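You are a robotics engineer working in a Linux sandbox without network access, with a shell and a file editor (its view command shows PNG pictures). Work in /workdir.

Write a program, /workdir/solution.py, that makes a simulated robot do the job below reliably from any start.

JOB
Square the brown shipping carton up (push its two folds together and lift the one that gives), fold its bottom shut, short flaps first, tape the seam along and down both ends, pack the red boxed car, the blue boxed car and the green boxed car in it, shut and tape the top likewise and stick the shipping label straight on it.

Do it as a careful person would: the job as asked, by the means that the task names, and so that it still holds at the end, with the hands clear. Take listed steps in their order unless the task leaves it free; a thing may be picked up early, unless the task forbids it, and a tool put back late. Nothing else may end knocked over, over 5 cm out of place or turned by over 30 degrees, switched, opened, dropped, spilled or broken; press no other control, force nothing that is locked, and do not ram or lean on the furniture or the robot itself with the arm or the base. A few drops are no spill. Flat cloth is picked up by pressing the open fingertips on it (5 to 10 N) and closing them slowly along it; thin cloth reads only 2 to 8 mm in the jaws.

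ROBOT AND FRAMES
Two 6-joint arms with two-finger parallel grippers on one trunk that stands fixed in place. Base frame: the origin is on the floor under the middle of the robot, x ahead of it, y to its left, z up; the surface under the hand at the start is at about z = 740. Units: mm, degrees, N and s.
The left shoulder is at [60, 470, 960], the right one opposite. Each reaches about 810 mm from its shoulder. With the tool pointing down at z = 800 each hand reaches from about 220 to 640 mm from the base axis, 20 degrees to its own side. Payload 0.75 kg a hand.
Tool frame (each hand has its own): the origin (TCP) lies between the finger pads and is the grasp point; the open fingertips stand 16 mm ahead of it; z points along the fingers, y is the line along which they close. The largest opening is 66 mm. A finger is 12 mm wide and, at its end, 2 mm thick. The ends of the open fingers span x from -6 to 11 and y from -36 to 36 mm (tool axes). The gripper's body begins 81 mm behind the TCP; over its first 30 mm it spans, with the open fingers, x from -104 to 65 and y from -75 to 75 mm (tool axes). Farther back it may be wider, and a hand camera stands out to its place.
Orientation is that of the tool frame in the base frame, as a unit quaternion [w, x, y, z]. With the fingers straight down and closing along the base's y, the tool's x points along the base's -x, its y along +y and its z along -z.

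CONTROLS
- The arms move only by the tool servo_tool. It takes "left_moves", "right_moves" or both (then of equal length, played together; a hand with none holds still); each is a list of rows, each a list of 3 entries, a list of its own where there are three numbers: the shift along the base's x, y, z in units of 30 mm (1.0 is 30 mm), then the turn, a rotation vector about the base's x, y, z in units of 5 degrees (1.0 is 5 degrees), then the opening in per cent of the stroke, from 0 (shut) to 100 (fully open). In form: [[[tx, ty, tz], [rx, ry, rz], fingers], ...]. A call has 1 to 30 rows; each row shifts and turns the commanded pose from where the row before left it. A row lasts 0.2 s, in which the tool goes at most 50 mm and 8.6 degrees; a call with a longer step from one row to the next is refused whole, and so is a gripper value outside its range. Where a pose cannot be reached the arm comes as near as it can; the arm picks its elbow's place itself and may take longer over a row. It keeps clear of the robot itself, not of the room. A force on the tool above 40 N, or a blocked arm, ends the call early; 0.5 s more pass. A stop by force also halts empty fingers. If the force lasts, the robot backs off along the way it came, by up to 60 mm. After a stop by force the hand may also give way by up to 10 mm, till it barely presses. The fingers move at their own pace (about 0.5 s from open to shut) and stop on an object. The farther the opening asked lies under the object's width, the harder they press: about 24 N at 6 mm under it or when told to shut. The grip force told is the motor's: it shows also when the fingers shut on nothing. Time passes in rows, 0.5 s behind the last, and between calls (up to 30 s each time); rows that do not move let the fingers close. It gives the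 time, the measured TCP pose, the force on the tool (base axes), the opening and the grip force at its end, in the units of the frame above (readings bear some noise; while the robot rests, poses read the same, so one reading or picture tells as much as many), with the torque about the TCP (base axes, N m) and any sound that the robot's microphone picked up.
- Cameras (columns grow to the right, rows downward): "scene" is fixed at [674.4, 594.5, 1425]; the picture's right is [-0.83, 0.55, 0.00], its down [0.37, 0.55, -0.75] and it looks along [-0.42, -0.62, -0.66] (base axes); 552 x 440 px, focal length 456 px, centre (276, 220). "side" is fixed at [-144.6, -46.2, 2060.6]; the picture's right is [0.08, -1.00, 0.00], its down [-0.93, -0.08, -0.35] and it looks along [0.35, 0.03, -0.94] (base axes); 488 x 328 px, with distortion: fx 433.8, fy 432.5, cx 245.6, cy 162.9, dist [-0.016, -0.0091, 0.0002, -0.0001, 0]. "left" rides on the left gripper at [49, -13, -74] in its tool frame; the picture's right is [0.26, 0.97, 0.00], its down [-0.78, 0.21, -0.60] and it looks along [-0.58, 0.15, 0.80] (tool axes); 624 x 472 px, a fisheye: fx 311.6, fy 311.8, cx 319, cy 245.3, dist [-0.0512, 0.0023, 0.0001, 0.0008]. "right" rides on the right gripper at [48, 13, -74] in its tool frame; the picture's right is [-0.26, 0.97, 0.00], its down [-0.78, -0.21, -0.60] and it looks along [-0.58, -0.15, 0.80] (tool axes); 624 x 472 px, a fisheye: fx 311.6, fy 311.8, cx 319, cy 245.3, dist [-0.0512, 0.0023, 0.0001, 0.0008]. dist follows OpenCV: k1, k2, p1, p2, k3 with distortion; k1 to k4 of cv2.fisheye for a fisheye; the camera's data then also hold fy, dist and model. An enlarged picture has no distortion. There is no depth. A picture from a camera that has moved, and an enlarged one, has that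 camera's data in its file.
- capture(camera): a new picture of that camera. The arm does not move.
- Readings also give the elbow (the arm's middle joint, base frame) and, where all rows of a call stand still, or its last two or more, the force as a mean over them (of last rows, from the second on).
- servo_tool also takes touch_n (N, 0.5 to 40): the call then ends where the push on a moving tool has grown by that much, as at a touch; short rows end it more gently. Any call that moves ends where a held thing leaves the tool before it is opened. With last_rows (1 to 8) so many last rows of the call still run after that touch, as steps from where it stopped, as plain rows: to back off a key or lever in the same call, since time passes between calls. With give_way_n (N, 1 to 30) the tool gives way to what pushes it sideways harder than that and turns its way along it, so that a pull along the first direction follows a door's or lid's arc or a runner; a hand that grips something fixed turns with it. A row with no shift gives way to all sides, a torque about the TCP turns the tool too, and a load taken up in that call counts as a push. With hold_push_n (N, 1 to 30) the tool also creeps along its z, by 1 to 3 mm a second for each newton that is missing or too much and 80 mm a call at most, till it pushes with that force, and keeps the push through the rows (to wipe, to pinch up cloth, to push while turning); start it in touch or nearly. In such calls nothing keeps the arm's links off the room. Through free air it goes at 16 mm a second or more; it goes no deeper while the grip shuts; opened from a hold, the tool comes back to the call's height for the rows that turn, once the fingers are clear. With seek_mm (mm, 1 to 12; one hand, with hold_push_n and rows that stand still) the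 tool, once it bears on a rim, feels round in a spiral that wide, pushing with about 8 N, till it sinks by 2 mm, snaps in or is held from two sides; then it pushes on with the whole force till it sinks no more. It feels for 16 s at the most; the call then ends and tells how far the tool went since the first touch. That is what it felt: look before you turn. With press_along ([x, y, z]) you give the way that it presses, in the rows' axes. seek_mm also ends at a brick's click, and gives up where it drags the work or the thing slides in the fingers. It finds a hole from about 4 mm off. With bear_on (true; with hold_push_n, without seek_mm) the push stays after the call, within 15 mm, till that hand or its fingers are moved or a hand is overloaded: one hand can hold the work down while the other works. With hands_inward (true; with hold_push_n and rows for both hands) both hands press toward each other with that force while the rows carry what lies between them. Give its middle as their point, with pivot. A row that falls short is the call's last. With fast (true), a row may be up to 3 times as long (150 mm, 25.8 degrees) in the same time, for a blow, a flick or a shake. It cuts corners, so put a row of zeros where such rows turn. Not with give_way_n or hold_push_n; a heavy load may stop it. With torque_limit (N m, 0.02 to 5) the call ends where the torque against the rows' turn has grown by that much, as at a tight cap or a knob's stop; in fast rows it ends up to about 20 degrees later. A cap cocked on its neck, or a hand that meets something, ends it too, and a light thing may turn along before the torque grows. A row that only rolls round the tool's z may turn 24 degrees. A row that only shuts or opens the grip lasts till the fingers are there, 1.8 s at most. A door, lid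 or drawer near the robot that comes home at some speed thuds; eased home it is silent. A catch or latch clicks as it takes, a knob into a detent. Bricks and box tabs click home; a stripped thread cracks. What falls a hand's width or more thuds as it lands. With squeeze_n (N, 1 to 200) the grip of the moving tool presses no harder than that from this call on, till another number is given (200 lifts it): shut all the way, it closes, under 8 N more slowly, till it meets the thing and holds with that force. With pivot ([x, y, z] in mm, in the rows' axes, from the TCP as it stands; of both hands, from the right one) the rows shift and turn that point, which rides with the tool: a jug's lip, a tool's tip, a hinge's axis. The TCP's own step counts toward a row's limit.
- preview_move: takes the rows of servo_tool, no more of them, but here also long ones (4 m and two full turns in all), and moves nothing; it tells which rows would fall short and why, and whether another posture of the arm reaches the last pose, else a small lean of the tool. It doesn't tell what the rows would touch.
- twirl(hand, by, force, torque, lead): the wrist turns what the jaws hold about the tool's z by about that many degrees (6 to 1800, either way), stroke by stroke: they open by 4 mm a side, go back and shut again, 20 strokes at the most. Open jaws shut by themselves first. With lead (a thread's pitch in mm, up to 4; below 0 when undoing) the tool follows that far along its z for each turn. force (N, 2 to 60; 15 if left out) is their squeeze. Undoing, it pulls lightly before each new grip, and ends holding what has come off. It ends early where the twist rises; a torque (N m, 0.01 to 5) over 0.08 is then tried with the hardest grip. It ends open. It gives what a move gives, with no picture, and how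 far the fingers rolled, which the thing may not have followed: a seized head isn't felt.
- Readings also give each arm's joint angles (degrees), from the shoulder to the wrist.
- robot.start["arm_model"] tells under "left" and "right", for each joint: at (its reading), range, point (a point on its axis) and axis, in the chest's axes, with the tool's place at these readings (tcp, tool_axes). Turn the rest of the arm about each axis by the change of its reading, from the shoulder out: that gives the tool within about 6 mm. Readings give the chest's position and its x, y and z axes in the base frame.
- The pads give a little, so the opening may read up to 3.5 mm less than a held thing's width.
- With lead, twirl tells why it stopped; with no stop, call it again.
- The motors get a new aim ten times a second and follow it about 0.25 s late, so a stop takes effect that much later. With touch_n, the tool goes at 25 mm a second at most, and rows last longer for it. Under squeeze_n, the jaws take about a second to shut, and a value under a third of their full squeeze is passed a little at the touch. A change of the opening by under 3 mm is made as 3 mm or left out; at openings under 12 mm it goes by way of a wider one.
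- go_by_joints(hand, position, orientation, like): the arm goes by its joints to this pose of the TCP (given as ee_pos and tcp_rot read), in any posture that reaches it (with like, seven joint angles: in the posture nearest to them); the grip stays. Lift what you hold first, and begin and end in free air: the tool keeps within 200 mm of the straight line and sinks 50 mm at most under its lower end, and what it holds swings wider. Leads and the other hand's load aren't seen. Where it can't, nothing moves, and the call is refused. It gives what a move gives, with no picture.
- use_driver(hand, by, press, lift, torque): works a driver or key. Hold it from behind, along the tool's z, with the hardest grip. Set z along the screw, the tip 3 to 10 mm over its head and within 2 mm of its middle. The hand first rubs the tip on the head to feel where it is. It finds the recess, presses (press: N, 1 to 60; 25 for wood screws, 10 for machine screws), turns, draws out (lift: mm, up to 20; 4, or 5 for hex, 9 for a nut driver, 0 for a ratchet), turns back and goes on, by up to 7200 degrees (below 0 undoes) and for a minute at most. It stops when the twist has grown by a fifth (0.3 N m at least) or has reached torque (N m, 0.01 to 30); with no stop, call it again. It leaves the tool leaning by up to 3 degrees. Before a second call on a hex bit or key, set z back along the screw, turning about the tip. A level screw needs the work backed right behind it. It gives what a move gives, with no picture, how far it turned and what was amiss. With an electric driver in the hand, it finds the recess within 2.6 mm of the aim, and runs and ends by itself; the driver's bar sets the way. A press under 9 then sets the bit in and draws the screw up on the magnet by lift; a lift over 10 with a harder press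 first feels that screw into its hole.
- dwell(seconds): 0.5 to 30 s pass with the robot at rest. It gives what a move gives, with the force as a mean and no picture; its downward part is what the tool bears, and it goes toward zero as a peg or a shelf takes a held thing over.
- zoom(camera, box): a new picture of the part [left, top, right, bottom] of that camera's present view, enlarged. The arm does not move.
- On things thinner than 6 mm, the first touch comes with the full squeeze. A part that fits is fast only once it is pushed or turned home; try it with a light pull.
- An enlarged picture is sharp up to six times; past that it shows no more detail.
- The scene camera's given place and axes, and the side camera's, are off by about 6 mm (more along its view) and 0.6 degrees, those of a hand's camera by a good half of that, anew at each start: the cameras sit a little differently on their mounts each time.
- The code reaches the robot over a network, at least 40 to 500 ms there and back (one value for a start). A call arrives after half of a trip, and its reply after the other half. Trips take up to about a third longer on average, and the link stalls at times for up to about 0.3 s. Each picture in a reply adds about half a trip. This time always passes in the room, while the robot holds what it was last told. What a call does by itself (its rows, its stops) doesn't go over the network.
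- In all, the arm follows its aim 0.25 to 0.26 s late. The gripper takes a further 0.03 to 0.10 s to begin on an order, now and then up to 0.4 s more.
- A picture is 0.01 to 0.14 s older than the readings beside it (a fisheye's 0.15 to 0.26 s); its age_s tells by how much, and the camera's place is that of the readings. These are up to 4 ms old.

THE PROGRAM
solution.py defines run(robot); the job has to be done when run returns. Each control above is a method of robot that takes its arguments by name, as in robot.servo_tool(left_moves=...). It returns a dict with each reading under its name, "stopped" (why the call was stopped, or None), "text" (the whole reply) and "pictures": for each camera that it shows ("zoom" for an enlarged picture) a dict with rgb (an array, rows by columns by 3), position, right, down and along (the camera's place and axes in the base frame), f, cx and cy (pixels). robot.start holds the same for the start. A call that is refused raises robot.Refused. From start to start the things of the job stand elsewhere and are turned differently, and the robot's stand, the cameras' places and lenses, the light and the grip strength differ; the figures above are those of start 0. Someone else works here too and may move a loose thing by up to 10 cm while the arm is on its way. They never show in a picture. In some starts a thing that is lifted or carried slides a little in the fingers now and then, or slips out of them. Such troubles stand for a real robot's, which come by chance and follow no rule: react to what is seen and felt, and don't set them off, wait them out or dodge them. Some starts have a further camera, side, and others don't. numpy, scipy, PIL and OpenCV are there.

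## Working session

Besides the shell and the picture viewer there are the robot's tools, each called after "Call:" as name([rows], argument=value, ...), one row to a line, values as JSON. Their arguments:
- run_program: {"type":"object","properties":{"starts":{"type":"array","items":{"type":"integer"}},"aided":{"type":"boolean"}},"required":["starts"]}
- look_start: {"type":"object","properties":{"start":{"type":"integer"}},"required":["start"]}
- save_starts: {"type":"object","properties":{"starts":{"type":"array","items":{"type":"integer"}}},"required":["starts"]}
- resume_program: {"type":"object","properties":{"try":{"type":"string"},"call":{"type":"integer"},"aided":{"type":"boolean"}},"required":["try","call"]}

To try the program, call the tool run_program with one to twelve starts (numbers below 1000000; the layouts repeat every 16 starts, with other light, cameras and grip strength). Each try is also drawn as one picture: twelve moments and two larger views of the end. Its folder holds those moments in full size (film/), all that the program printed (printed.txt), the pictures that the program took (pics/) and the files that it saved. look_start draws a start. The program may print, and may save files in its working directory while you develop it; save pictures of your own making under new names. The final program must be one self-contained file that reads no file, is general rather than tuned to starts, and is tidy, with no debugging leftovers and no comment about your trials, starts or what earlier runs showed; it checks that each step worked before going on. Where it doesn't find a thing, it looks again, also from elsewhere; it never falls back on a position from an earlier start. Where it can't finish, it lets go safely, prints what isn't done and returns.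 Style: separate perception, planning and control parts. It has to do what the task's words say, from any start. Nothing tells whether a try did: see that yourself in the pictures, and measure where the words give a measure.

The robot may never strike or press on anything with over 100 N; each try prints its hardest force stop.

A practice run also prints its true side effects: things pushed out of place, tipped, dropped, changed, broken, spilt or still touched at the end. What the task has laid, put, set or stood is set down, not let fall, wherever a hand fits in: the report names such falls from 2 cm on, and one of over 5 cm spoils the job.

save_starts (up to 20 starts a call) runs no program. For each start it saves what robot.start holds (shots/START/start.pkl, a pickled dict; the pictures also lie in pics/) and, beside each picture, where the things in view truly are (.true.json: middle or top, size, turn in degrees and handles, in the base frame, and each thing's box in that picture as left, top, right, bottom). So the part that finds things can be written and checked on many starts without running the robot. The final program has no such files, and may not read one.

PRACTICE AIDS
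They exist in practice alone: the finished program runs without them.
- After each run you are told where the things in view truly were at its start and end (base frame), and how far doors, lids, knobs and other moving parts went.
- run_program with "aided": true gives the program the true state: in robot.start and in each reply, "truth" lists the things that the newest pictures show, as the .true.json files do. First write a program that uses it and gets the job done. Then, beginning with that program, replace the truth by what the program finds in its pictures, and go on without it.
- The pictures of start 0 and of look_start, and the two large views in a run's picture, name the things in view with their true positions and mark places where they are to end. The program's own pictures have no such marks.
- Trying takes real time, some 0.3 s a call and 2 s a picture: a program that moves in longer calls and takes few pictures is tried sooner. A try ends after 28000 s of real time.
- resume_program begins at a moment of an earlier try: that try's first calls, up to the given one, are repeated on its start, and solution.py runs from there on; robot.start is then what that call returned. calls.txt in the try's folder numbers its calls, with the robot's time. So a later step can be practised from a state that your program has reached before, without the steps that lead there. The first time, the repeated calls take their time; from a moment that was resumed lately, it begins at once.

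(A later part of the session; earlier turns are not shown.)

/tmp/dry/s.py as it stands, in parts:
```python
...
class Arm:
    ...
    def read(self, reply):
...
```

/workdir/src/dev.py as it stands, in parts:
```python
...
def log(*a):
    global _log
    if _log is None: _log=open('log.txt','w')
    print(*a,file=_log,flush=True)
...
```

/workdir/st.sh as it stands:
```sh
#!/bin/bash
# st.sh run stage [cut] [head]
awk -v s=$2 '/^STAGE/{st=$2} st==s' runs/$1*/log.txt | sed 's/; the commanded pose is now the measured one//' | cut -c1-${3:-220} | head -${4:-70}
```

```bash
cd /workdir && sed -n 250,490p src/h_plan.py; cat src/f_space.py src/g_post.py
```

```text
    return folding_steps(rim, False, [(angle - 16, 55, 80, 0), (angle, 55, 80, 0), (8, 55, 76, 5), (20, 55, 66, 5),
                                      (40, 53, 48, 5), (65, 46, 32, 5.5), (92, 33, 29, 7.5), (114, 30, 29, 9),
                                      (138, 29, 28, 11)]), away


def long_flap_steps(rim, angle=0.0):
    """Bring the long flaps to where they bear on the short ones; shut them from there; and come away."""
    away = folding_steps(rim, True, [(50, 55, 50, 0), (25, 70, 50, 0)], 60)
    away.append(Step({side: pose.advanced(-40) for side, pose in away[-1].hands.items()}, SLACK, 100))
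    return (folding_steps(rim, True, [(angle - 18, 60, 80, 0), (angle, 60, 80, 0), (angle / 2 + 2, 60, 80, 4),
                                      (8, 60, 78, 5), (17, 60, 72, 7), (21, 60, 70, 11), (24, 60, 70, 14)], 20),
            folding_steps(rim, True, [(35, 60, 58, 8), (50, 58, 52, 7), (70, 55, 50, 7), (90, 50, 50, 8)], 30), away)


def spreading_steps(rim):
    """Bend both long flaps outward from inside."""
    flaps = {"left": Flap(rim, 1), "right": Flap(rim, 3)}
    return [Step({side: reaching(flap.face(angle, radius) + (3.8 + gap) * flap.inward(angle),
                                 axes_zx(turn(flap.along, lean) @ -EZ, -flap.out), BACK_EDGE)
                  for side, flap in flaps.items()},
                 {side: -force * flap.inward(angle) for side, flap in flaps.items()})
            for angle, radius, lean, gap, force in ((0, 92, 14, 20, 0), (0, 58, 14, 20, 0), (8, 58, 14, 0, 0),
                                                    (0, 58, 14, 0, 5), (-20, 58, 16, 0, 6), (-45, 58, 25, 0, 6),
                                                    (-15, 60, 14, 12, 0), (-10, 100, 14, 10, 0))]


FLAP_PINCHES = [((lean, camera), abs(lean - 12) / 6) for lean in (0, 12, 24) for camera in (1, -1)]


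def sliding_steps(carton, goal, lean, camera):
    """The right hand pinches the near long flap and slides the carton to a goal, from and to free air."""
    flap, angle = Flap(carton.rim @ Pose(sheared(CREASES[3], carton.skew) - CREASES[3]), 3), carton.flaps[3]
    up = turn(flap.along, -angle) @ EZ
    grip = reaching(flap.crease + up * 48, axes_zx(turn(flap.inward(angle), lean) @ -up, camera * carton.rim.x))
    path = [rim @ carton.rim.inv() @ grip for rim in between(carton.rim, goal, 5)]
    return one_hand("right", [grip.advanced(-50)] + path + [path[-1].advanced(-50)])


# ---------------------------------------------------------------- planning: turning the carton over
#
# The body is a frame in the middle between the walls, x along the seam and z toward the end that is still open.

BODY_CORNERS = np.array([(x, y, z) for x in (-HALF_WALLS[0], HALF_WALLS[0]) for y in (-HALF_WALLS[1], HALF_WALLS[1])
                         for z in (-55.2, 126.4)])


def set_on_table(body, height=0.0):
    return body.shifted(0, 0, TABLE + height - body.at(BODY_CORNERS)[:, 2].min())


def open_carton(body):
    return Carton(body @ BODY_TO_RIM, RIM_ON_BOTTOM, np.zeros(4))


def quarter_turn(body, goal, spot, last_lean):
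    """Both hands press the long walls at one spot and roll the carton over by a right angle.

    Where the carton also swings on the way, the hands begin with part of that swing made."""
    camera, steps = goal.R.T @ -EZ, []
    swing = np.clip(wrap(yaw_of(goal.y) - yaw_of(body.y)) / 2, -13, 13)
    rolling = [(share, 20, 0, 8, 70) for share in np.linspace(0, 1, 7)]
    for share, height, gap, force, speed in [(0, 0, 25, 0, 40), (0, 0, 0, 0, 40), (0, 0, 0, 8, 40), *rolling,
                                             (1, -2, 0, 7, 30), (1, -2, 0, 0, 30), (1, 5, 25, 0, 40)]:
        R = body.toward(goal, share).R
        carried = set_on_table(Pose((1 - share) * body.at(spot) + share * goal.at(spot) - R @ spot, R), height)
        slant, lean, hands, pushes = swing * max(0.0, 1 - 3 * share), last_lean * max(0.0, 4 * share - 3), {}, {}
        for side in SIDES:
            inward = SIDE[side] * np.sign(body.y[1]) * carried.y
            axes = rot_z(slant) @ axes_zx(turn(np.cross(EZ, inward), lean) @ inward, R @ camera)
            hands[side] = reaching(carried.at(spot) - inward * (HALF_WALLS[1] + gap + 0.1 * (lean + abs(slant))), axes)
            pushes[side] = force * inward + 0.6 * EZ * (height > 10)
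        steps.append(Step(hands, pushes, speed))
    return steps


def turning_over(body, station, sense):
    """The body on its side and on its bottom at the station, each with the spot that is pressed and the lean."""
    axis = station.y * np.sign(station.y @ body.y)
    down = np.column_stack([np.cross(axis, -EZ), axis, -EZ])
    lying, upright = (set_on_table(Pose(station.p, turn(station.y, sense * angle) @ down)) for angle in (90, 180))
    along = 45 * np.sign(lying.x[2])
    return (lying, vec(along, 0, -21), 0), (upright, vec(along, 0, 37), 12)


# ---------------------------------------------------------------- planning: taping

ROLLER, ROLLER_RADIUS, PINCH = vec(138, -37, 29), 12.5, vec(-41, 0, 20)
ON_WALL, ON_TOP = HALF_WALLS[0] + ROLLER_RADIUS, 1.9 + ROLLER_RADIUS
GUN_BALLS = np.concatenate([
    Box.between(Pose(), (-157, -11, 14), (-27, 11, 44)).balls(), Box.between(Pose(), (-5, -15, 0), (75, 65, 58)).balls(30),
    [(*(vec(34, 25, z) + 39 * heading(a)), 15) for a in range(0, 360, 30) for z in (14, 44)],
    [(x, y, z, r) for x, y, r in ((138, -37, 12.5), (126, -15, 10), (103, -5, 14)) for z in (10, 29, 48)]])
GUN_GRIP = reaching(vec(-35, 0, 13), axes_zx(rot_y(-35) @ -EZ, EX))
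# Once lifted, the gun's nose sinks between the pads.
HANGING_GUN = GUN_GRIP.inv() @ Pose(PINCH, rot_y(19)) @ Pose(-PINCH)
GUN_OPENING = 50
GUN_GRIPS = [(Grip(at.shifted(turn(EX, roll) @ EZ * 60), at, GUN_GRIP), abs(roll) / 1.5)
             for roll in (0, -9, 9, -18, 18, -27, 27)
             for at in [GUN_GRIP.turned(EX, roll, vec(0, 0, 25)).shifted(0, 0, max(0, abs(roll) - 18) / 3)]]


def gun_steps(rim, held, strokes, left=None):
    """A stroke gives the roller's place along the seam and over the rim, the gun's slope, and the push."""
    steps = []
    for along, height, slope, ahead, up in strokes:
        R = axes_zx(-rim.y, turn(rim.y, slope) @ rim.x)
        gun = Pose(rim.at(along, 0, height) - R @ ROLLER, R)
        pushes = {"right": up * EZ - ahead * rim.x, **({} if left is None else {"left": left})}
        steps.append(Step({"right": gun @ held.inv()}, pushes, 25))
    return steps


# The flatter the gun points at an end wall, the less the push there pries it out of the pads.
GUN_SLOPES = {(far, near): (115 - far) / 3 + (near - 27) / 2.5 for far in (115, 108, 100) for near in (27, 32, 37)}
Stroke = namedtuple("Stroke", "before_far onto_far up_far off_far onto_top along_top to_edge onto_near down_near tear_off")


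def tape_stroke(far, near, push=0.0):
    """The parts of one strip, with the gun's slope at the two end walls and the push on them."""
    return Stroke(
        before_far=[(136, -10, far - 4, 0, 0), (128, -46, far, 0, 0)],
        onto_far=[(ON_WALL, -46, far, 0, 0), (ON_WALL, -38, far, push, 1)],
        up_far=[(ON_WALL, -28, far, push, 1), (ON_WALL, -10, far, push, 1)],
        off_far=[(ON_WALL, -5, far, 2.5, 1), (ON_WALL, -3, far - 8, 1, 1)],
        onto_top=[(117, 10, 94, 1, 2), (111, 18, 88, 1, 2), (93, 18, 84, 1.5, 1),
                  (93, ON_TOP, 82, 1.5, -9), (45, ON_TOP, 78, 1.5, -10), (45, ON_TOP, 78, 0.5, -10)],
        along_top=[(-10, ON_TOP, 63, 1.2, -10), (-58, ON_TOP, 52, 1, -10)],
        to_edge=[(-85, ON_TOP, 50, 1, -9), (-100, ON_TOP, 48, 1, -5), (-113, 13, 40, 1, -2), (-123, 4, near + 3, 1, -2),
                 (-124, -6, near, 1, -2)],
        onto_near=[(-ON_WALL, -6, near, 0, -1), (-ON_WALL, 0, near, -push - 1, -1)],
        down_near=[(-ON_WALL, -30, near, -push - 1, -2), (-ON_WALL, -47, near, -push - 1, -2)],
        tear_off=[(-121, -38, near + 4, 0, 0), (-150, -15, 45, 0, 0), (-160, 25, 62, 0, 0), (-166, 62, 68, 0, 0)])


def roller_sunk(gun, lag, rim):
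    """How far the roller lies below its aim, where the gun has swung in the pads till it lags so at an end wall."""
    way = np.cross(gun.z, gun.at(ROLLER) - gun.at(PINCH))
    return lag[2] - way[2] * (lag @ rim.x) / (way @ rim.x)


def over_both_flaps(rim, height, along=-55.0, across=0.0, lean=18.0):
    """The left hand, fingertips spread across the seam."""
    return reaching(rim.at(along, across, height), axes_zx(turn(rim.y, -lean) @ -EZ, -rim.x))


def behind_the_gun(rim, height):
    """The left hand, shut, on the far flap beside the tape."""
    return reaching(rim.at(28, 35, height), axes_zx(turn(rim.R @ heading(210), 22) @ -EZ, -rim.y))


# ---------------------------------------------------------------- planning: packing
#
# A car's frame lies in the middle of its box, x along it. The hand takes it by one end and leans over the other,
# which keeps the hand's body between the flaps.

FLOOR = TABLE + 7.6
BERTHS = ((61.0, 31.0), (-61.0, -31.0), (0.0, 0.0))


def car_grips(holds, rolls):
    """Grips from either end; a hold is a place along the car and the hand's lean along it."""
    grips = []
    for end, (along, lean), roll in product((0, 180), holds, rolls):
        level = Pose(R=rot_z(end)) @ reaching(vec(along, 0, CAR[2] / 2 - 19), axes_zx(rot_y(lean) @ -EZ, EX))
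        at = level.turned(EX, roll, about=10 * EZ)
        grips.append((Grip(at.advanced(-60), at, level), abs(roll) / 1.5 + abs(lean) / 15))
    return grips


PACKING_GRIPS = car_grips([(-38, 28)], (0, -12, 12))
SHIFTING_GRIPS = car_grips([(0, 0), (10, 25), (-10, -25), (35, 45), (-35, -40)], (0, -18, 18))


def berth(rim, size, number, height):
    """Where a car is let go: across the carton, and at its ends rolled so that the hand leans to the middle."""
    along, roll = BERTHS[number]
    R = turn(rim.y, -roll) @ rim.R @ rot_z(90)
    return Pose(vec(*rim.at(along, 0, 0)[:2], FLOOR + height + np.abs(R[2]) @ size / 2), R)


def packing_steps(carton, size, number, held):
    """Over the carton, inside it, and down; the last car stops short so that the fingers open above the others."""
    rim = facing(carton, heading(45)).rim
    return one_hand("left", [berth(rim, size, number, height) @ held.inv() for height in (195, 70, 9 * (number == 2))])


# ---------------------------------------------------------------- planning: the label

LABEL_BALLS = Box.between(Pose(), (-38, -57, -24), (38, 57, 2)).balls()
LABEL_PINCH, LABEL_DROOP, LABEL_ACROSS = vec(0, -43, 0), 14.0, -31.0
TOP_SPOTS = [vec(72, -48, 0), vec(82, -20, 0)]
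DABS = (-30, -48, -12, 4, 20, 35, 49)


def label_hand(pitch, slant, camera):
    """The hand at the label's free end, dipping by pitch and turned by slant in the plane of its pads."""
    plane = turn(EX, -pitch)
    return reaching(LABEL_PINCH, axes_zy(plane @ heading(90 - slant), -camera * plane[:, 2]))


def label_grips(slant, camera):
    poses = {pitch: label_hand(pitch, slant, camera) for pitch in (33, 27, 37, 41, 46)}
    return [(Grip(pose.shifted(0, -32, 0), pose, pose), abs(pitch - 33) / 4) for pitch, pose in poses.items()]


def drooping(label):
    return label @ Pose(LABEL_PINCH, turn(EX, -LABEL_DROOP)) @ Pose(-LABEL_PINCH)


def label_seat(rim):
    """Where the label goes: lengthwise on one long flap, between the seam and the edge."""
    return rim @ Pose((0, LABEL_ACROSS, 2.2), rot_z(90))


def laying_steps(seat, held, pitch=17.0):
    """The hanging far edge touches first; the hand then sinks and draws back, which unrolls the label."""
    touch, poses = 100 * np.sin(np.radians(pitch + LABEL_DROOP)), []
    for height in (touch + 45, touch + 12, 0.8 * touch, 0.5 * touch, 12):
        pinch = seat.at(0, 57 - np.sqrt(100 ** 2 - min(height, touch) ** 2), height)
        R = turn(seat.x, -pitch) @ seat.R
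        poses.append(Pose(pinch - R @ LABEL_PINCH, R) @ held.inv())
    return one_hand("right", poses, speed=30)


def leaving_steps(seat, hand):
    """Draw the open fingers off the label's end."""
    away = hand.shifted(-43 * seat.y)
    return one_hand("right", [away], speed=25) + one_hand("right", [away.shifted(0, 0, 50)])


def on_label(rim, along, height):
    return over_both_flaps(rim, 2.2 + height, along, LABEL_ACROSS, 25.0)


def dabbing_steps(rim, along):
    """The left hand presses the label down at one place, and lifts."""
    above, on = on_label(rim, along, 18), on_label(rim, along, 0)
    return one_hand("left", [above, on], np.zeros(3), 50) + one_hand("left", [on], -8 * EZ) + one_hand("left", [above], np.zeros(3))


# ---------------------------------------------------------------- planning: room and routes

class Box:
    """A block about the origin of a frame."""

    def __init__(self, frame, size):
        self.frame, self.half = frame, np.asarray(size, float) / 2

    @classmethod
    def between(cls, frame, low, high):
        return cls(frame @ Pose(np.add(low, high) / 2), np.subtract(high, low))

    def balls(self, spacing=22.0):
        """Balls (x, y, z, radius) that fill the block."""
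        radius = min(self.half.min(), spacing * 0.7)
        axes = [np.linspace(-h, h, int(np.ceil(2 * h / spacing)) + 1) for h in self.half - radius]
        points = self.frame.at(np.stack(np.meshgrid(*axes), -1).reshape(-1, 3))
        return np.column_stack([points, np.full(len(points), radius)])


FIXTURES = {"table": Box.between(Pose(), (150, -1500, 600), (1500, 1500, TABLE)),
            "robot": Box.between(Pose(), (-400, -700, 700), (178, 700, 848)),
            "table left": Box.between(Pose(), (150, 620, 700), (1500, 1500, TABLE + 60)),
            "table right": Box.between(Pose(), (150, -1500, 700), (1500, -560, TABLE + 60))}


def hand_balls(side, opening):
    """Balls (x, y, z, radius) that make up a hand, in its tool's frame."""
    finger = [(0, 1.2, 15.5, 1.5), (7, 1.2, 15.5, 1.5), (-1, 3, 8, 3.3), (7, 3, 8, 3.3), (-4, 6, -3, 6), (7, 6, -3, 6),
              (-7, 10, -17, 9), (7, 10, -17, 9), (-10, 15, -34, 12), (9, 15, -34, 12), (-15, 18, -56, 13),
              (16, 18, -56, 13)]
    balls = [(x, s * (opening / 2 + y), z, r) for x, y, z, r in finger for s in (-1, 1)]
    balls += [(x, y, -86, 18) for x in (-15, 8) for y in np.linspace(-60, 60, 7)]
    balls += [(-52, 0, -110, 20), (-72, 0, -100, 24), (-84, 0, -108, 24), (-91, 0, -124, 24),
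              (28, 10 * SIDE[side], -84, 10), (48.5, 13 * SIDE[side], -74, 14)]
    return np.array(balls + [(0, 0, z, 35) for z in (-120, -147, -174, -198)], float)


def placed(pose, balls):
    return np.column_stack([pose.at(balls[:, :3]), balls[:, 3]])


def arm_balls(side, joints, errors, hand):
    """Balls that make up an arm with its hand, in the base frame."""
    elbow, wrist, tool = arm_chain(side, joints + errors.zeros)
    links = np.concatenate([np.linspace(wrist, elbow, 9)[1:], np.linspace(elbow, shoulder(side), 6)[1:3]])
    return np.concatenate([placed(tool, hand), np.column_stack([links, np.full(len(links), 36.0)])])


class Room:
    """What one arm has to keep clear of: blocks, and the balls of the other arm."""

    def __init__(self, side, errors, hand, boxes, balls=None):
        self.side, self.errors, self.hand, self.balls = side, errors, hand, balls
        self.boxes, self.names = boxes, list(boxes)
        self.axes = np.array([box.frame.R for box in boxes.values()])
        self.middles = np.array([box.frame.p for box in boxes.values()])[:, None]
        self.halves = np.array([box.half for box in boxes.values()])[:, None]

    def block_gaps(self, balls):
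        beyond = np.abs((balls[:, :3] - self.middles) @ self.axes) - self.halves
        outside = np.sqrt((np.maximum(beyond, 0) ** 2).sum(-1)) + np.minimum(beyond.max(-1), 0)
        return (outside - balls[:, 3]).min(1)

    def gaps(self, joints):
        """The least distance to each block and, last, to the other arm."""
        own, other = arm_balls(self.side, joints, self.errors, self.hand), np.inf
        if self.balls is not None:
            other = (cdist(own[:, :3], self.balls[:, :3]) - own[:, 3:] - self.balls[:, 3]).min()
        return np.append(self.block_gaps(own), other)

    def follow(self, poses, joints):
        """The postures along a row of tool poses; None where a joint's end or the straight wrist is met."""
        postures = []
        for pose in poses:
            following = self.errors.joints(pose, joints)
            if (following is None or joint_margin(following) < 3 or following[2] < 22 or abs(following[4]) < WRIST_BENT
                    or np.abs(following - joints).max() > 45):
                return None
            postures.append(following)
            joints = following
        return postures

    def best_posture(self, poses, present):
        """The posture at the first of these poses from which the arm follows them best, and the room it then has."""
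        poses = [a.toward(b, share) for a, b in zip(poses, poses[1:] + poses[-1:])
                 for share in np.arange(0, 1, 1 / np.ceil(max(np.divide(a.gap(b), (40, 15))) + 1e-6))]
        best = (None, -np.inf)
        for first in self.errors.solutions(poses[0]):
            postures = self.follow(poses, first)
            if postures:
                score = min(min(self.gaps(q).min(), 2 * joint_margin(q), q[2] - 20, 2 * abs(q[4]) - 10, 30)
                            for q in postures)
                score -= np.abs(first - present).sum() / 200 + 10 * (first[4] < 0)
                best = max(best, (first, score), key=lambda pair: pair[1])
        return best

    def route(self, start, goal, margin=28.0):
        """Postures that lead from start to goal, as far from all things as margin or the two ends; else None."""
        ends = [(q, self.gaps(q)) for q in (start, goal)]
        reach = vec(9, 9, 7, 4, 4.5, 2.5)

        def free(q):
            needed = np.min([np.maximum(gaps - 1.5, -8) + 0.2 * max(0, np.linalg.norm((q - end) * reach) - 25)
                             for end, gaps in ends], axis=0)
            return q[2] > 21 and (self.gaps(q) >= np.minimum(margin, needed)).all()

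        def joined(a, b):
            count = int(np.linalg.norm((b - a) * reach) / 20) + 2
            shares = np.linspace(0, 1, count)[1:]
            return all(free(a + share * (b - a)) for share in np.append(shares[count // 2::4], shares))

        return [goal] if joined(start, goal) else self.shortened(self.searched(start, goal, joined, reach), joined)

    def exits(self, joints):
        """Postures straight above and behind the tool."""
        tool = self.errors.tool(joints)
        found = [self.errors.joints(tool.shifted(way * mm), joints)
                 for mm in (60, 130) for way in (EZ, -tool.z, unit(EZ - tool.z))]
        return [q for q in found if q is not None and joint_margin(q) > 2 and q[4] * joints[4] > 0]

    def searched(self, start, goal, joined, reach):
        """Grow a tree of postures from either end till they meet."""
        trees = [[[end]] + [[end, q] for q in self.exits(end) if joined(end, q)] for end in (start, goal)]
        for out, home in product(*trees):
            if joined(out[-1], home[-1]):
                return out + home[::-1]
        chance = np.random.default_rng(1)
        low = np.maximum(np.minimum(start, goal) - vec(35, 45, 45, 60, 50, 50), JOINT_LOW + vec(3, 3, 22, 3, 3, 3))
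        high = np.minimum(np.maximum(start, goal) + vec(20, 15, 30, 60, 50, 50), JOINT_HIGH - vec(3, 3, 20, 3, 3, 3))

        def nearest(tree, q):
            return tree[int(np.linalg.norm((np.array([branch[-1] for branch in tree]) - q) * reach, axis=1).argmin())]

        for attempt in range(1500):
            grown, other = trees[attempt % 2], trees[1 - attempt % 2]
            toward = chance.uniform(low, high)
            branch = nearest(grown, toward)
            step = toward - branch[-1]
            q = branch[-1] + step * min(1, chance.uniform(40, 260) / np.linalg.norm(step * reach))
            if joined(branch[-1], q):
                grown.append(branch + [q])
                meeting = nearest(other, q)
                if joined(q, meeting[-1]):
                    return (grown[-1] + meeting[::-1])[::-1 if attempt % 2 else 1]
        return None

    @staticmethod
    def shortened(path, joined):
        if path is None:
            return None
        at, kept = 0, []
        while at < len(path) - 1:
            at = next((k for k in range(len(path) - 1, at + 1, -1) if joined(path[at], path[k])), at + 1)
            kept.append(path[at])
        return kept


# ---------------------------------------------------------------- planning: postures

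DOWN = rot_y(180)
HAND_CORNERS = np.array([(x, y, z) for x in (-104, 65) for y in (-75, 75) for z in (-81, -140)]
                        + [(0, y, 16) for y in (-36, 36)], float)


def rest_joints(side):
    """A posture out of the way, high over the arm's own side."""
    pose = Pose((300, -430 * SIDE[side], 1040), rot_z(15 * SIDE[side]) @ DOWN)
    return arm_solutions(side, pose)[0]


def looking_poses(side, target, elevation, distance, bearing, above=12.0):
    """Tool poses, rolled all round, whose camera sees a target from one direction, above the picture's middle."""
    eye = target + distance * turn(heading(bearing - 90), elevation) @ heading(bearing)
    along = unit(target - eye)
    for roll in range(0, 360, 30):
        right = unit(np.cross(heading(roll) + 0.01 * EZ, along))
        pose = Pose(eye, np.column_stack([right, np.cross(along, right), along])) @ hand_camera(side).inv()
        yield pose.turned(pose.y, -above, about=eye)


def view_posture(room, present, target, distance, elevation, unlike, toward):
    """A posture near the present one that sees a target about as asked: not from some bearings, if may be from one."""
    found = []
    for rise, stretch in ((0, 1.0), (-12, 1.0), (15, 1.0), (0, 1.25), (-20, 1.25), (20, 1.25)):
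        for direction in range(0, 360, 20):
            cost = 2 * abs(rise) + 150 * (stretch - 1) + sum(4 * max(0, 60 - abs(wrap(direction - b))) for b in unlike)
            cost += 0 if toward is None else 3 * abs(wrap(direction - toward))
            for pose in looking_poses(room.side, target, elevation + rise, distance * stretch, direction, 18.0):
                found += [(cost + np.abs(q - present) @ vec(.5, .5, .5, .5, .3, .3) + 100 * (q[4] * present[4] < 0), q)
                          for q in room.errors.solutions(pose)
                          if joint_margin(q) > 10 and abs(q[3]) < 110 and q[4] > 15 and q[2] > 40]
    return next((q for _, q in sorted(found, key=lambda pair: pair[0]) if room.gaps(q).min() > 30), None)


def survey_postures(side, carton, count):
    """Postures, as unlike as may be, from which a hand's camera sees the whole flat carton."""
    middle = carton.at(SHORT / 2, 0, 10)
    found = []
    for bearing in range(0, 360, 30):
        for elevation, distance in ((85, 290), (62, 290), (42, 330), (65, 380)):
            for pose in looking_poses(side, middle, elevation, distance, bearing):
                corners = pose.at(HAND_CORNERS)
                if (corners[:, 2].min() < TABLE + 140 or carton.local(corners)[:, 1].max() > 170
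                        or corners[:, 0].max() > max(580, middle[0] + 150)):
                    continue
                found += [q for q in arm_solutions(side, pose)
                          if joint_margin(q) > 12 and abs(q[3]) < 80 and abs(q[4]) > 15 and q[2] > 40]
    found = np.array(found)
    scaled = found * vec(2, 1.5, 1, 1, 1, 0.5)
    chosen = [int(np.abs(found[:, 3:] - vec(0, 70, 0)).sum(1).argmin())]
    while len(chosen) < count:
        chosen.append(int(np.linalg.norm(scaled[:, None] - scaled[chosen], axis=2).min(1).argmax()))
    tour = chosen[:1]
    while len(tour) < count:
        tour.append(min(set(chosen) - set(tour), key=lambda k: np.abs(found[k] - found[tour[-1]]).max()))
    return found[tour]
```

```bash
cd /workdir && ./st.sh 117_start75 2 250 64 | grep -v "CK call\|chose best_rais"
```

```text
STAGE 2 squaring the carton up call 70 clock 164.4 cpu 46
  chose drag_flat_carton (473,-20,749)-106 14
  fit carton_stayed card 0076l,0077r (404,-8,746)-95 d [-0.3  1.9  0.9] a0.86 
   do drag_flat_carton 2319 #87 (-2,0,-1)/(0,1,1) (-4,1,-6)/(-1,1,-2) (-4,1,-5)/(-2,1,-2) (-6,1,-6)/(-2,1,-2) (-10,-6,-4)/(-1,-1,-3) (-10,-7,-3)/(0,-3,-4) (-9,-7,-3)/(0,-4,-4) (-8,-8,-1)/(-1,-4,-5) (0,4,-5)/(-5,-2,-6) (0,2,-1)/(-2,1,2)
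  carton 0089l,0091r (419,2,746)-103 d (-3,7,0) (0,0,0,0) skew88 a0.90 | lw=2 err(-23,-63) 0
  chose drag_flat_carton (471,-16,749)-104 4
  rated drag_flat_carton (471,-16,749)-104 4 30 20
  fit carton_stayed card 0097l,0098r (419,-1,746)-103 d [-0.4  1.6  0.8] a0.45 
  chose push_folds (488,55,740)-104 4
  rated push_folds (488,55,740)-104 4 30 20
   do push_folds 2333 #100 (0,0,-1)/(0,0,0) (1,0,0)/(0,0,-2)
   do push_folds 2335 #105 (0,2,-1)/(0,2,-2) (-1,2,0)/(-1,2,-2)
   do push_folds 2340 #106 (-2,2,-1)/(-3,0,0)
  TROUBLE 112 a hand strayed from its way @ run:2988 square_up:2256 push_folds:2342 perf:2905 perform:1696
   do push_folds 2342 #112 (-2,-7,-1)/(0,3,0) (0,-2,-1)/(-2,-3,-2) (33,47,-3)/(6,-23,-8)
  carton 0116l,0118r (401,-60,746)-97 d (-18,-7,0) (0,0,0,0) skew88 a0.76 | lw=2 err(-16,-70) 0
  chose drag_flat_carton (454,-68,749)-98 9
  fit carton_stayed card 0125l,0126r (402,-58,746)-97 d [0.2 2.3 0.6] a0.46 
  chose push_folds (464,4,740)-98 8
   do push_folds 2333 #128 (0,1,-2)/(1,0,0) (0,0,0)/(0,0,0)
   do push_folds 2335 #130 (2,-1,0)/(2,1,-1) (2,-1,0)/(2,1,-1)
   do push_folds 2340 #131 (-1,1,-2)/(3,0,2)
  TROUBLE 137 a hand strayed from its way @ run:2988 square_up:2256 push_folds:2342 perf:2905 perform:1696
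   do push_folds 2342 #137 (-4,-4,0)/(-1,0,-1) (-3,0,-1)/(-3,-1,-2) (32,40,-1)/(6,-26,-7)
  carton 0141l,0143r (379,-105,746)-93 d (-23,5,0) (0,0,0,0) skew88 a0.77 | lw=2 err(-12,-69) 0
  chose drag_flat_carton (432,-111,749)-94 9
  fit carton_stayed card 0150l,0151r (379,-107,746)-93 d [0.1 1.  0.8] a0.34 
  chose push_folds (437,-39,740)-94 8
   do push_folds 2333 #153 (-2,0,-3)/(1,-1,0) (0,-2,-2)/(0,1,-2)
   do push_folds 2335 #158 (-2,1,-2)/(-2,0,-3) (-1,1,-1)/(-1,0,-2)
   do push_folds 2340 #159 (-3,2,-2)/(-1,0,1)
  TROUBLE 165 a hand strayed from its way @ run:2988 square_up:2256 push_folds:2342 perf:2905 perform:1696
   do push_folds 2342 #165 (-4,-4,0)/(0,1,0) (-2,1,0)/(-1,-1,-1) (29,31,-3)/(6,-24,-6)
  carton 0169l,0171r (372,-144,746)-87 d (-7,13,0) (0,0,0,0) skew88 a0.78 | lw=2 err(-4,-70) -0
  chose drag_flat_carton (426,-144,749)-87 -8
  rated drag_flat_carton (426,-144,749)-87 30 -8 20
  tight push_folds right -8 -7 gun roll step2.0 (12,29,116,26,37,75)
  fit carton_stayed card 0178l,0179r (373,-146,746)-86 d [0.8 1.  0.9] a0.28 
  carton 0181l,0183r (372,-143,746)-87 d (-1,4,0) (0,0,0,0) skew88 a0.83 | lw=2 err(-4,-68) -0
  tight push_folds right -7 -7 gun roll step2.0 (12,29,116,26,37,76)
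  chose push_folds (422,-72,740)-87 -7
  rated push_folds (422,-72,740)-87 30 -7 20
   do push_folds 2333 #190 (0,0,-1)/(0,-1,0) (0,0,-3)/(1,0,0)
   do push_folds 2335 #195 (-1,-1,-1)/(-1,-4,-2) (-1,-1,0)/(-1,-3,-2)
   do push_folds 2340 #196 (-2,-1,-1)/(-1,0,-1)
   do push_folds 2342 #205 (-2,-4,0)/(0,1,1) (0,0,0)/(0,-1,1) (0,1,0)/(1,0,1) (0,1,0)/(0,1,4) (0,1,0)/(0,1,2) (1,0,0)/(0,1,3)
   do push_folds 2347 #209 (1,0,0)/(0,2,2) (1,0,0)/(-2,1,1) (0,0,0)/(-2,-1,-1) (-1,0,0)/(-1,2,-1)
   do push_folds 2349 #214 (0,0,0)/(0,-1,-1) (0,0,0)/(-2,0,-1) (-1,-1,1)/(-1,-1,1) (-1,0,3)/(-2,1,1)
  carton 0216l,0218r (370,-129,793)-86 d (-2,-5,-3) (0,0,0,0) skew47 a0.79 | bbf=1.2 lw=42.2 err(-5,-54) 1
  fit carton_stayed card 0225l (372,-129,793)-87 d [ 2.3  0.8 -1.3] a0.71 
   do stand_up 2357 #230 (0,0,-1) (-3,-3,0) (-4,-2,1) (-2,0,4) (-2,-2,1)
   do stand_up 2359 #231 (0,1,-1)
   grip left 0 2.4 33.0N
   do stand_up 2363 #236 (-2,-1,8) (-4,-1,5) (-4,-2,1) (-7,-1,-9)
   grip left 40 40.4 0.1N
   do stand_up 2365 #238 (-1,-1,0)
  carton 0240l,0242r (351,3,920)-93 d (-4,-7,0) (0,0,0,0) skew43 a0.80 | bbf=1 lw=48.1 err(-22,-48) -1
```

```bash
cd /workdir && python3 - <<'EOF'
import glob,re
for d in sorted(glob.glob('runs/1[01]*'))+sorted(glob.glob('runs/09[5-9]*')):
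    try: L=open(d+'/log.txt').read().split('\n')
    except: continue
    P=[l for l in L if 'do push_folds' in l or 'chose push_folds' in l]
    i=0
    while i<len(P):
        if 'chose' in P[i]:
            g=[p.split(None,4)[4] if len(p.split(None,4))>4 else '' for p in P[i+1:i+5] if 'do ' in p]
            if len(g)==4:
                R=lambda s:[x.split('/')[1] for x in s.split()]
                Lf=lambda s:[x.split('/')[0] for x in s.split()]
                fail=len(g[3].split())<6
                print(d[5:],'FAIL' if fail else 'ok  ',P[i].split()[2],'feel',R(g[1])[-1],'|',' '.join(R(g[3])[:3]),'| L',Lf(g[1])[-1],Lf(g[3])[2] if len(Lf(g[3]))>2 else '')
        i+=1
EOF
```

```text
100_start3 ok   (376,21,740)-81 feel (1,-2,-2) | (0,2,1) (-2,1,0) (-3,2,0) | L (-1,-1,-1) (0,1,0)
101_start3 ok   (379,21,740)-82 feel (2,0,-2) | (-2,2,0) (-3,0,-1) (-5,1,-2) | L (1,-1,-1) (-2,1,0)
102_start3 FAIL (378,21,740)-81 feel (-1,1,-2) | (1,2,-1) (-2,1,-3) (17,-28,-5) | L (0,-2,-1) (6,20,-11)
102_start3 ok   (379,24,740)-82 feel (0,1,-2) | (2,4,1) (2,1,0) (1,3,2) | L (0,0,-1) (-1,2,0)Traceback (most recent call last):
  File "<stdin>", line 14, in <module>
  File "<stdin>", line 11, in <lambda>
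IndexError: list index out of range
```

```bash
cd /workdir && cat > pf.py <<'EOF'
import glob,re,sys
for d in sorted(sum((glob.glob('runs/'+p+'*') for p in sys.argv[1:]),[])):
    try: L=open(d+'/log.txt').read().split('\n')
    except: continue
    P=[l for l in L if 'do push_folds' in l or 'chose push_folds' in l]
    for i in range(len(P)):
        if 'chose' in P[i]:
            g=[re.findall(r'(\([-\d,]+\))/(\([-\d,]+\))',p) for p in P[i+1:i+5] if 'do ' in p]
            if len(g)==4 and len(g[3])>2:
                print(d[5:],'FAIL' if len(g[3])<6 else 'ok  ',P[i].split()[2],'feel',g[1][-1][1],'|',' '.join(x[1] for x in g[3][:3]),'| L',g[1][-1][0],g[3][1][0],g[3][2][0])
EOF
python3 pf.py 10 11
```

```text
100_start3 ok   (376,21,740)-81 feel (1,-2,-2) | (0,2,1) (-2,1,0) (-3,2,0) | L (-1,-1,-1) (0,0,-1) (0,1,0)
101_start3 ok   (379,21,740)-82 feel (2,0,-2) | (-2,2,0) (-3,0,-1) (-5,1,-2) | L (1,-1,-1) (-2,0,0) (-2,1,0)
102_start3 FAIL (378,21,740)-81 feel (-1,1,-2) | (1,2,-1) (-2,1,-3) (17,-28,-5) | L (0,-2,-1) (-3,0,-1) (6,20,-11)
102_start3 ok   (379,24,740)-82 feel (0,1,-2) | (2,4,1) (2,1,0) (1,3,2) | L (0,0,-1) (-2,0,0) (-1,2,0)
103_start7 FAIL (472,-9,740)-88 feel (0,1,-1) | (-1,1,-1) (-4,0,-3) (11,-37,-6) | L (1,-1,1) (-4,-1,-1) (27,34,-2)
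103_start7 ok   (476,-4,740)-91 feel (-2,0,-1) | (0,1,0) (-2,-1,-1) (-2,-1,0) | L (1,-3,0) (-2,-2,-1) (-2,-1,-1)
104_start12 ok   (373,-7,740)-97 feel (-1,0,-2) | (0,-1,0) (-2,-3,-1) (-3,-1,-1) | L (-1,-2,-1) (-2,-1,-1) (-1,1,0)
105_start12 ok   (373,-7,740)-97 feel (0,0,-2) | (0,-1,1) (-2,-2,0) (-4,-1,-1) | L (0,0,-1) (-1,0,0) (0,0,0)
107_start32 ok   (418,117,740)-100 feel (1,0,-1) | (-1,2,0) (-2,-1,-1) (-3,1,0) | L (0,0,-1) (-1,-1,-1) (0,2,0)
107_start33 ok   (463,52,740)-97 feel (0,1,-1) | (-1,1,-1) (-2,-2,-2) (-2,1,1) | L (-2,-1,-1) (-2,-2,-2) (0,1,-1)
107_start34 ok   (399,145,740)-82 feel (-1,2,-1) | (-1,0,1) (-2,-5,0) (-2,-3,0) | L (1,0,-1) (-2,-4,-1) (0,-1,0)
107_start35 ok   (390,15,740)-74 feel (0,0,-2) | (0,2,2) (-1,0,1) (-4,-1,-1) | L (0,-1,-1) (-1,0,0) (-1,1,0)
107_start36 ok   (442,84,740)-99 feel (-1,1,-2) | (2,2,1) (-2,0,-1) (0,3,2) | L (1,0,-1) (-3,1,-2) (1,3,-1)
107_start37 ok   (414,-40,740)-79 feel (0,0,-1) | (0,2,0) (-3,1,0) (-2,1,0) | L (0,0,-1) (-4,1,-1) (-3,1,0)
112_start38 ok   (356,115,740)-71 feel (-2,1,-1) | (0,-1,1) (-3,-2,-1) (-2,-2,0) | L (0,-2,-1) (-2,1,-1) (-1,1,0)
112_start39 ok   (474,-10,740)-89 feel (1,0,-1) | (-2,2,0) (-4,0,-1) (-3,0,-2) | L (1,-1,0) (-4,0,-1) (-4,0,-1)
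112_start40 FAIL (365,79,740)-76 feel (-1,0,-1) | (0,1,-1) (-1,-1,-3) (23,-32,-6) | L (0,-1,-1) (-2,-1,-1) (3,14,-5)
112_start40 ok   (368,66,740)-74 feel (-2,-1,-1) | (1,4,1) (-1,1,0) (-2,0,0) | L (2,-1,-1) (-1,2,0) (0,2,0)
112_start41 ok   (410,86,740)-91 feel (2,1,-2) | (0,1,0) (-3,-1,0) (-2,-1,-1) | L (3,1,0) (-7,0,-2) (-5,0,-1)
112_start42 ok   (493,53,740)-106 feel (0,0,-1) | (0,2,1) (-2,-1,0) (-2,0,-1) | L (0,1,1) (1,1,-1) (2,2,-1)
112_start43 ok   (493,53,740)-106 feel (0,0,-2) | (0,2,2) (-2,0,1) (-1,0,2) | L (0,0,0) (-2,0,-1) (-1,1,-1)
113_start44 ok   (373,-8,740)-97 feel (0,0,-1) | (1,1,1) (-3,-1,-1) (-2,0,-1) | L (0,-1,-1) (-4,1,-1) (-2,3,0)
113_start45 ok   (393,140,740)-99 feel (-1,0,-2) | (-1,2,0) (-3,-1,-2) (-4,-1,-1) | L (-1,1,-1) (-2,-1,0) (-1,-1,0)
113_start47 ok   (396,53,740)-97 feel (0,0,-1) | (-1,3,1) (-3,0,0) (-3,1,0) | L (1,0,-1) (-2,0,-1) (0,0,0)
113_start48 ok   (414,111,740)-98 feel (1,0,-2) | (0,2,-1) (-3,0,-2) (-1,1,0) | L (1,0,-1) (-1,0,-1) (-1,2,0)
113_start49 FAIL (463,53,740)-97 feel (0,0,-1) | (-3,2,-1) (-6,0,-2) (8,-28,-9) | L (-2,1,-2) (-2,0,0) (27,39,-3)
115_start50 ok   (400,145,740)-82 feel (0,1,0) | (1,2,1) (0,-1,0) (0,-1,0) | L (2,0,-1) (-1,0,-2) (0,1,-1)
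115_start51 ok   (387,17,740)-73 feel (1,0,-2) | (-1,0,0) (-1,-1,-2) (-4,-2,-4) | L (0,2,-1) (-2,-2,0) (-2,0,0)
115_start52 ok   (394,54,740)-97 feel (0,0,-2) | (0,1,1) (-2,-2,0) (-2,0,1) | L (2,0,-1) (0,-2,-1) (2,0,0)
115_start60 ok   (374,-7,740)-97 feel (1,0,-1) | (-1,1,0) (-3,-1,-1) (-4,-1,-1) | L (1,-1,-1) (-3,1,-1) (-2,1,0)
115_start62 ok   (362,108,740)-102 feel (-1,-1,-1) | (1,0,1) (-2,-3,-1) (0,-2,1) | L (0,-1,-1) (-2,-1,0) (1,0,0)
115_start65 ok   (463,52,740)-97 feel (2,1,-1) | (0,2,-1) (-2,-2,-2) (-4,0,-1) | L (-1,0,-1) (-2,-1,-1) (0,1,0)
117_start69 ok   (413,-40,740)-79 feel (-1,0,-1) | (0,2,0) (-2,1,-1) (-1,0,1) | L (1,-2,0) (-3,2,-1) (-1,2,0)
117_start70 ok   (351,124,740)-71 feel (0,1,-2) | (-1,1,0) (-2,0,-1) (-2,-1,0) | L (1,-1,-2) (-2,-1,0) (-1,-1,0)
117_start71 FAIL (473,-12,740)-88 feel (-2,-1,0) | (-1,0,-2) (-3,-2,-2) (13,-35,-6) | L (0,1,0) (-2,0,-1) (27,34,-2)
117_start71 FAIL (477,-4,740)-92 feel (-1,0,0) | (-1,1,-1) (-3,-1,-1) (11,-32,-5) | L (0,0,0) (-3,0,-1) (28,38,-3)
117_start71 ok   (475,-4,740)-89 feel (1,1,0) | (-1,1,0) (-3,-1,-1) (-2,-1,-1) | L (-1,-1,0) (-2,1,-1) (-1,1,0)
117_start73 ok   (412,86,740)-91 feel (-1,1,-2) | (0,2,1) (-3,-2,-1) (-2,0,0) | L (0,-2,0) (-4,-2,-1) (-2,1,-1)
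117_start74 ok   (397,55,740)-98 feel (0,0,-1) | (0,2,2) (-2,-2,0) (-2,0,1) | L (-1,-2,1) (0,1,-1) (0,2,-1)
117_start75 FAIL (488,55,740)-104 feel (-1,2,-2) | (0,3,0) (-2,-3,-2) (6,-23,-8) | L (-1,2,0) (0,-2,-1) (33,47,-3)
117_start75 FAIL (464,4,740)-98 feel (2,1,-1) | (-1,0,-1) (-3,-1,-2) (6,-26,-7) | L (2,-1,0) (-3,0,-1) (32,40,-1)
117_start75 FAIL (437,-39,740)-94 feel (-1,0,-2) | (0,1,0) (-1,-1,-1) (6,-24,-6) | L (-1,1,-1) (-2,1,0) (29,31,-3)
117_start75 ok   (422,-72,740)-87 feel (-1,-3,-2) | (0,1,1) (0,-1,1) (1,0,1) | L (-1,-1,0) (0,0,0) (0,1,0)
```

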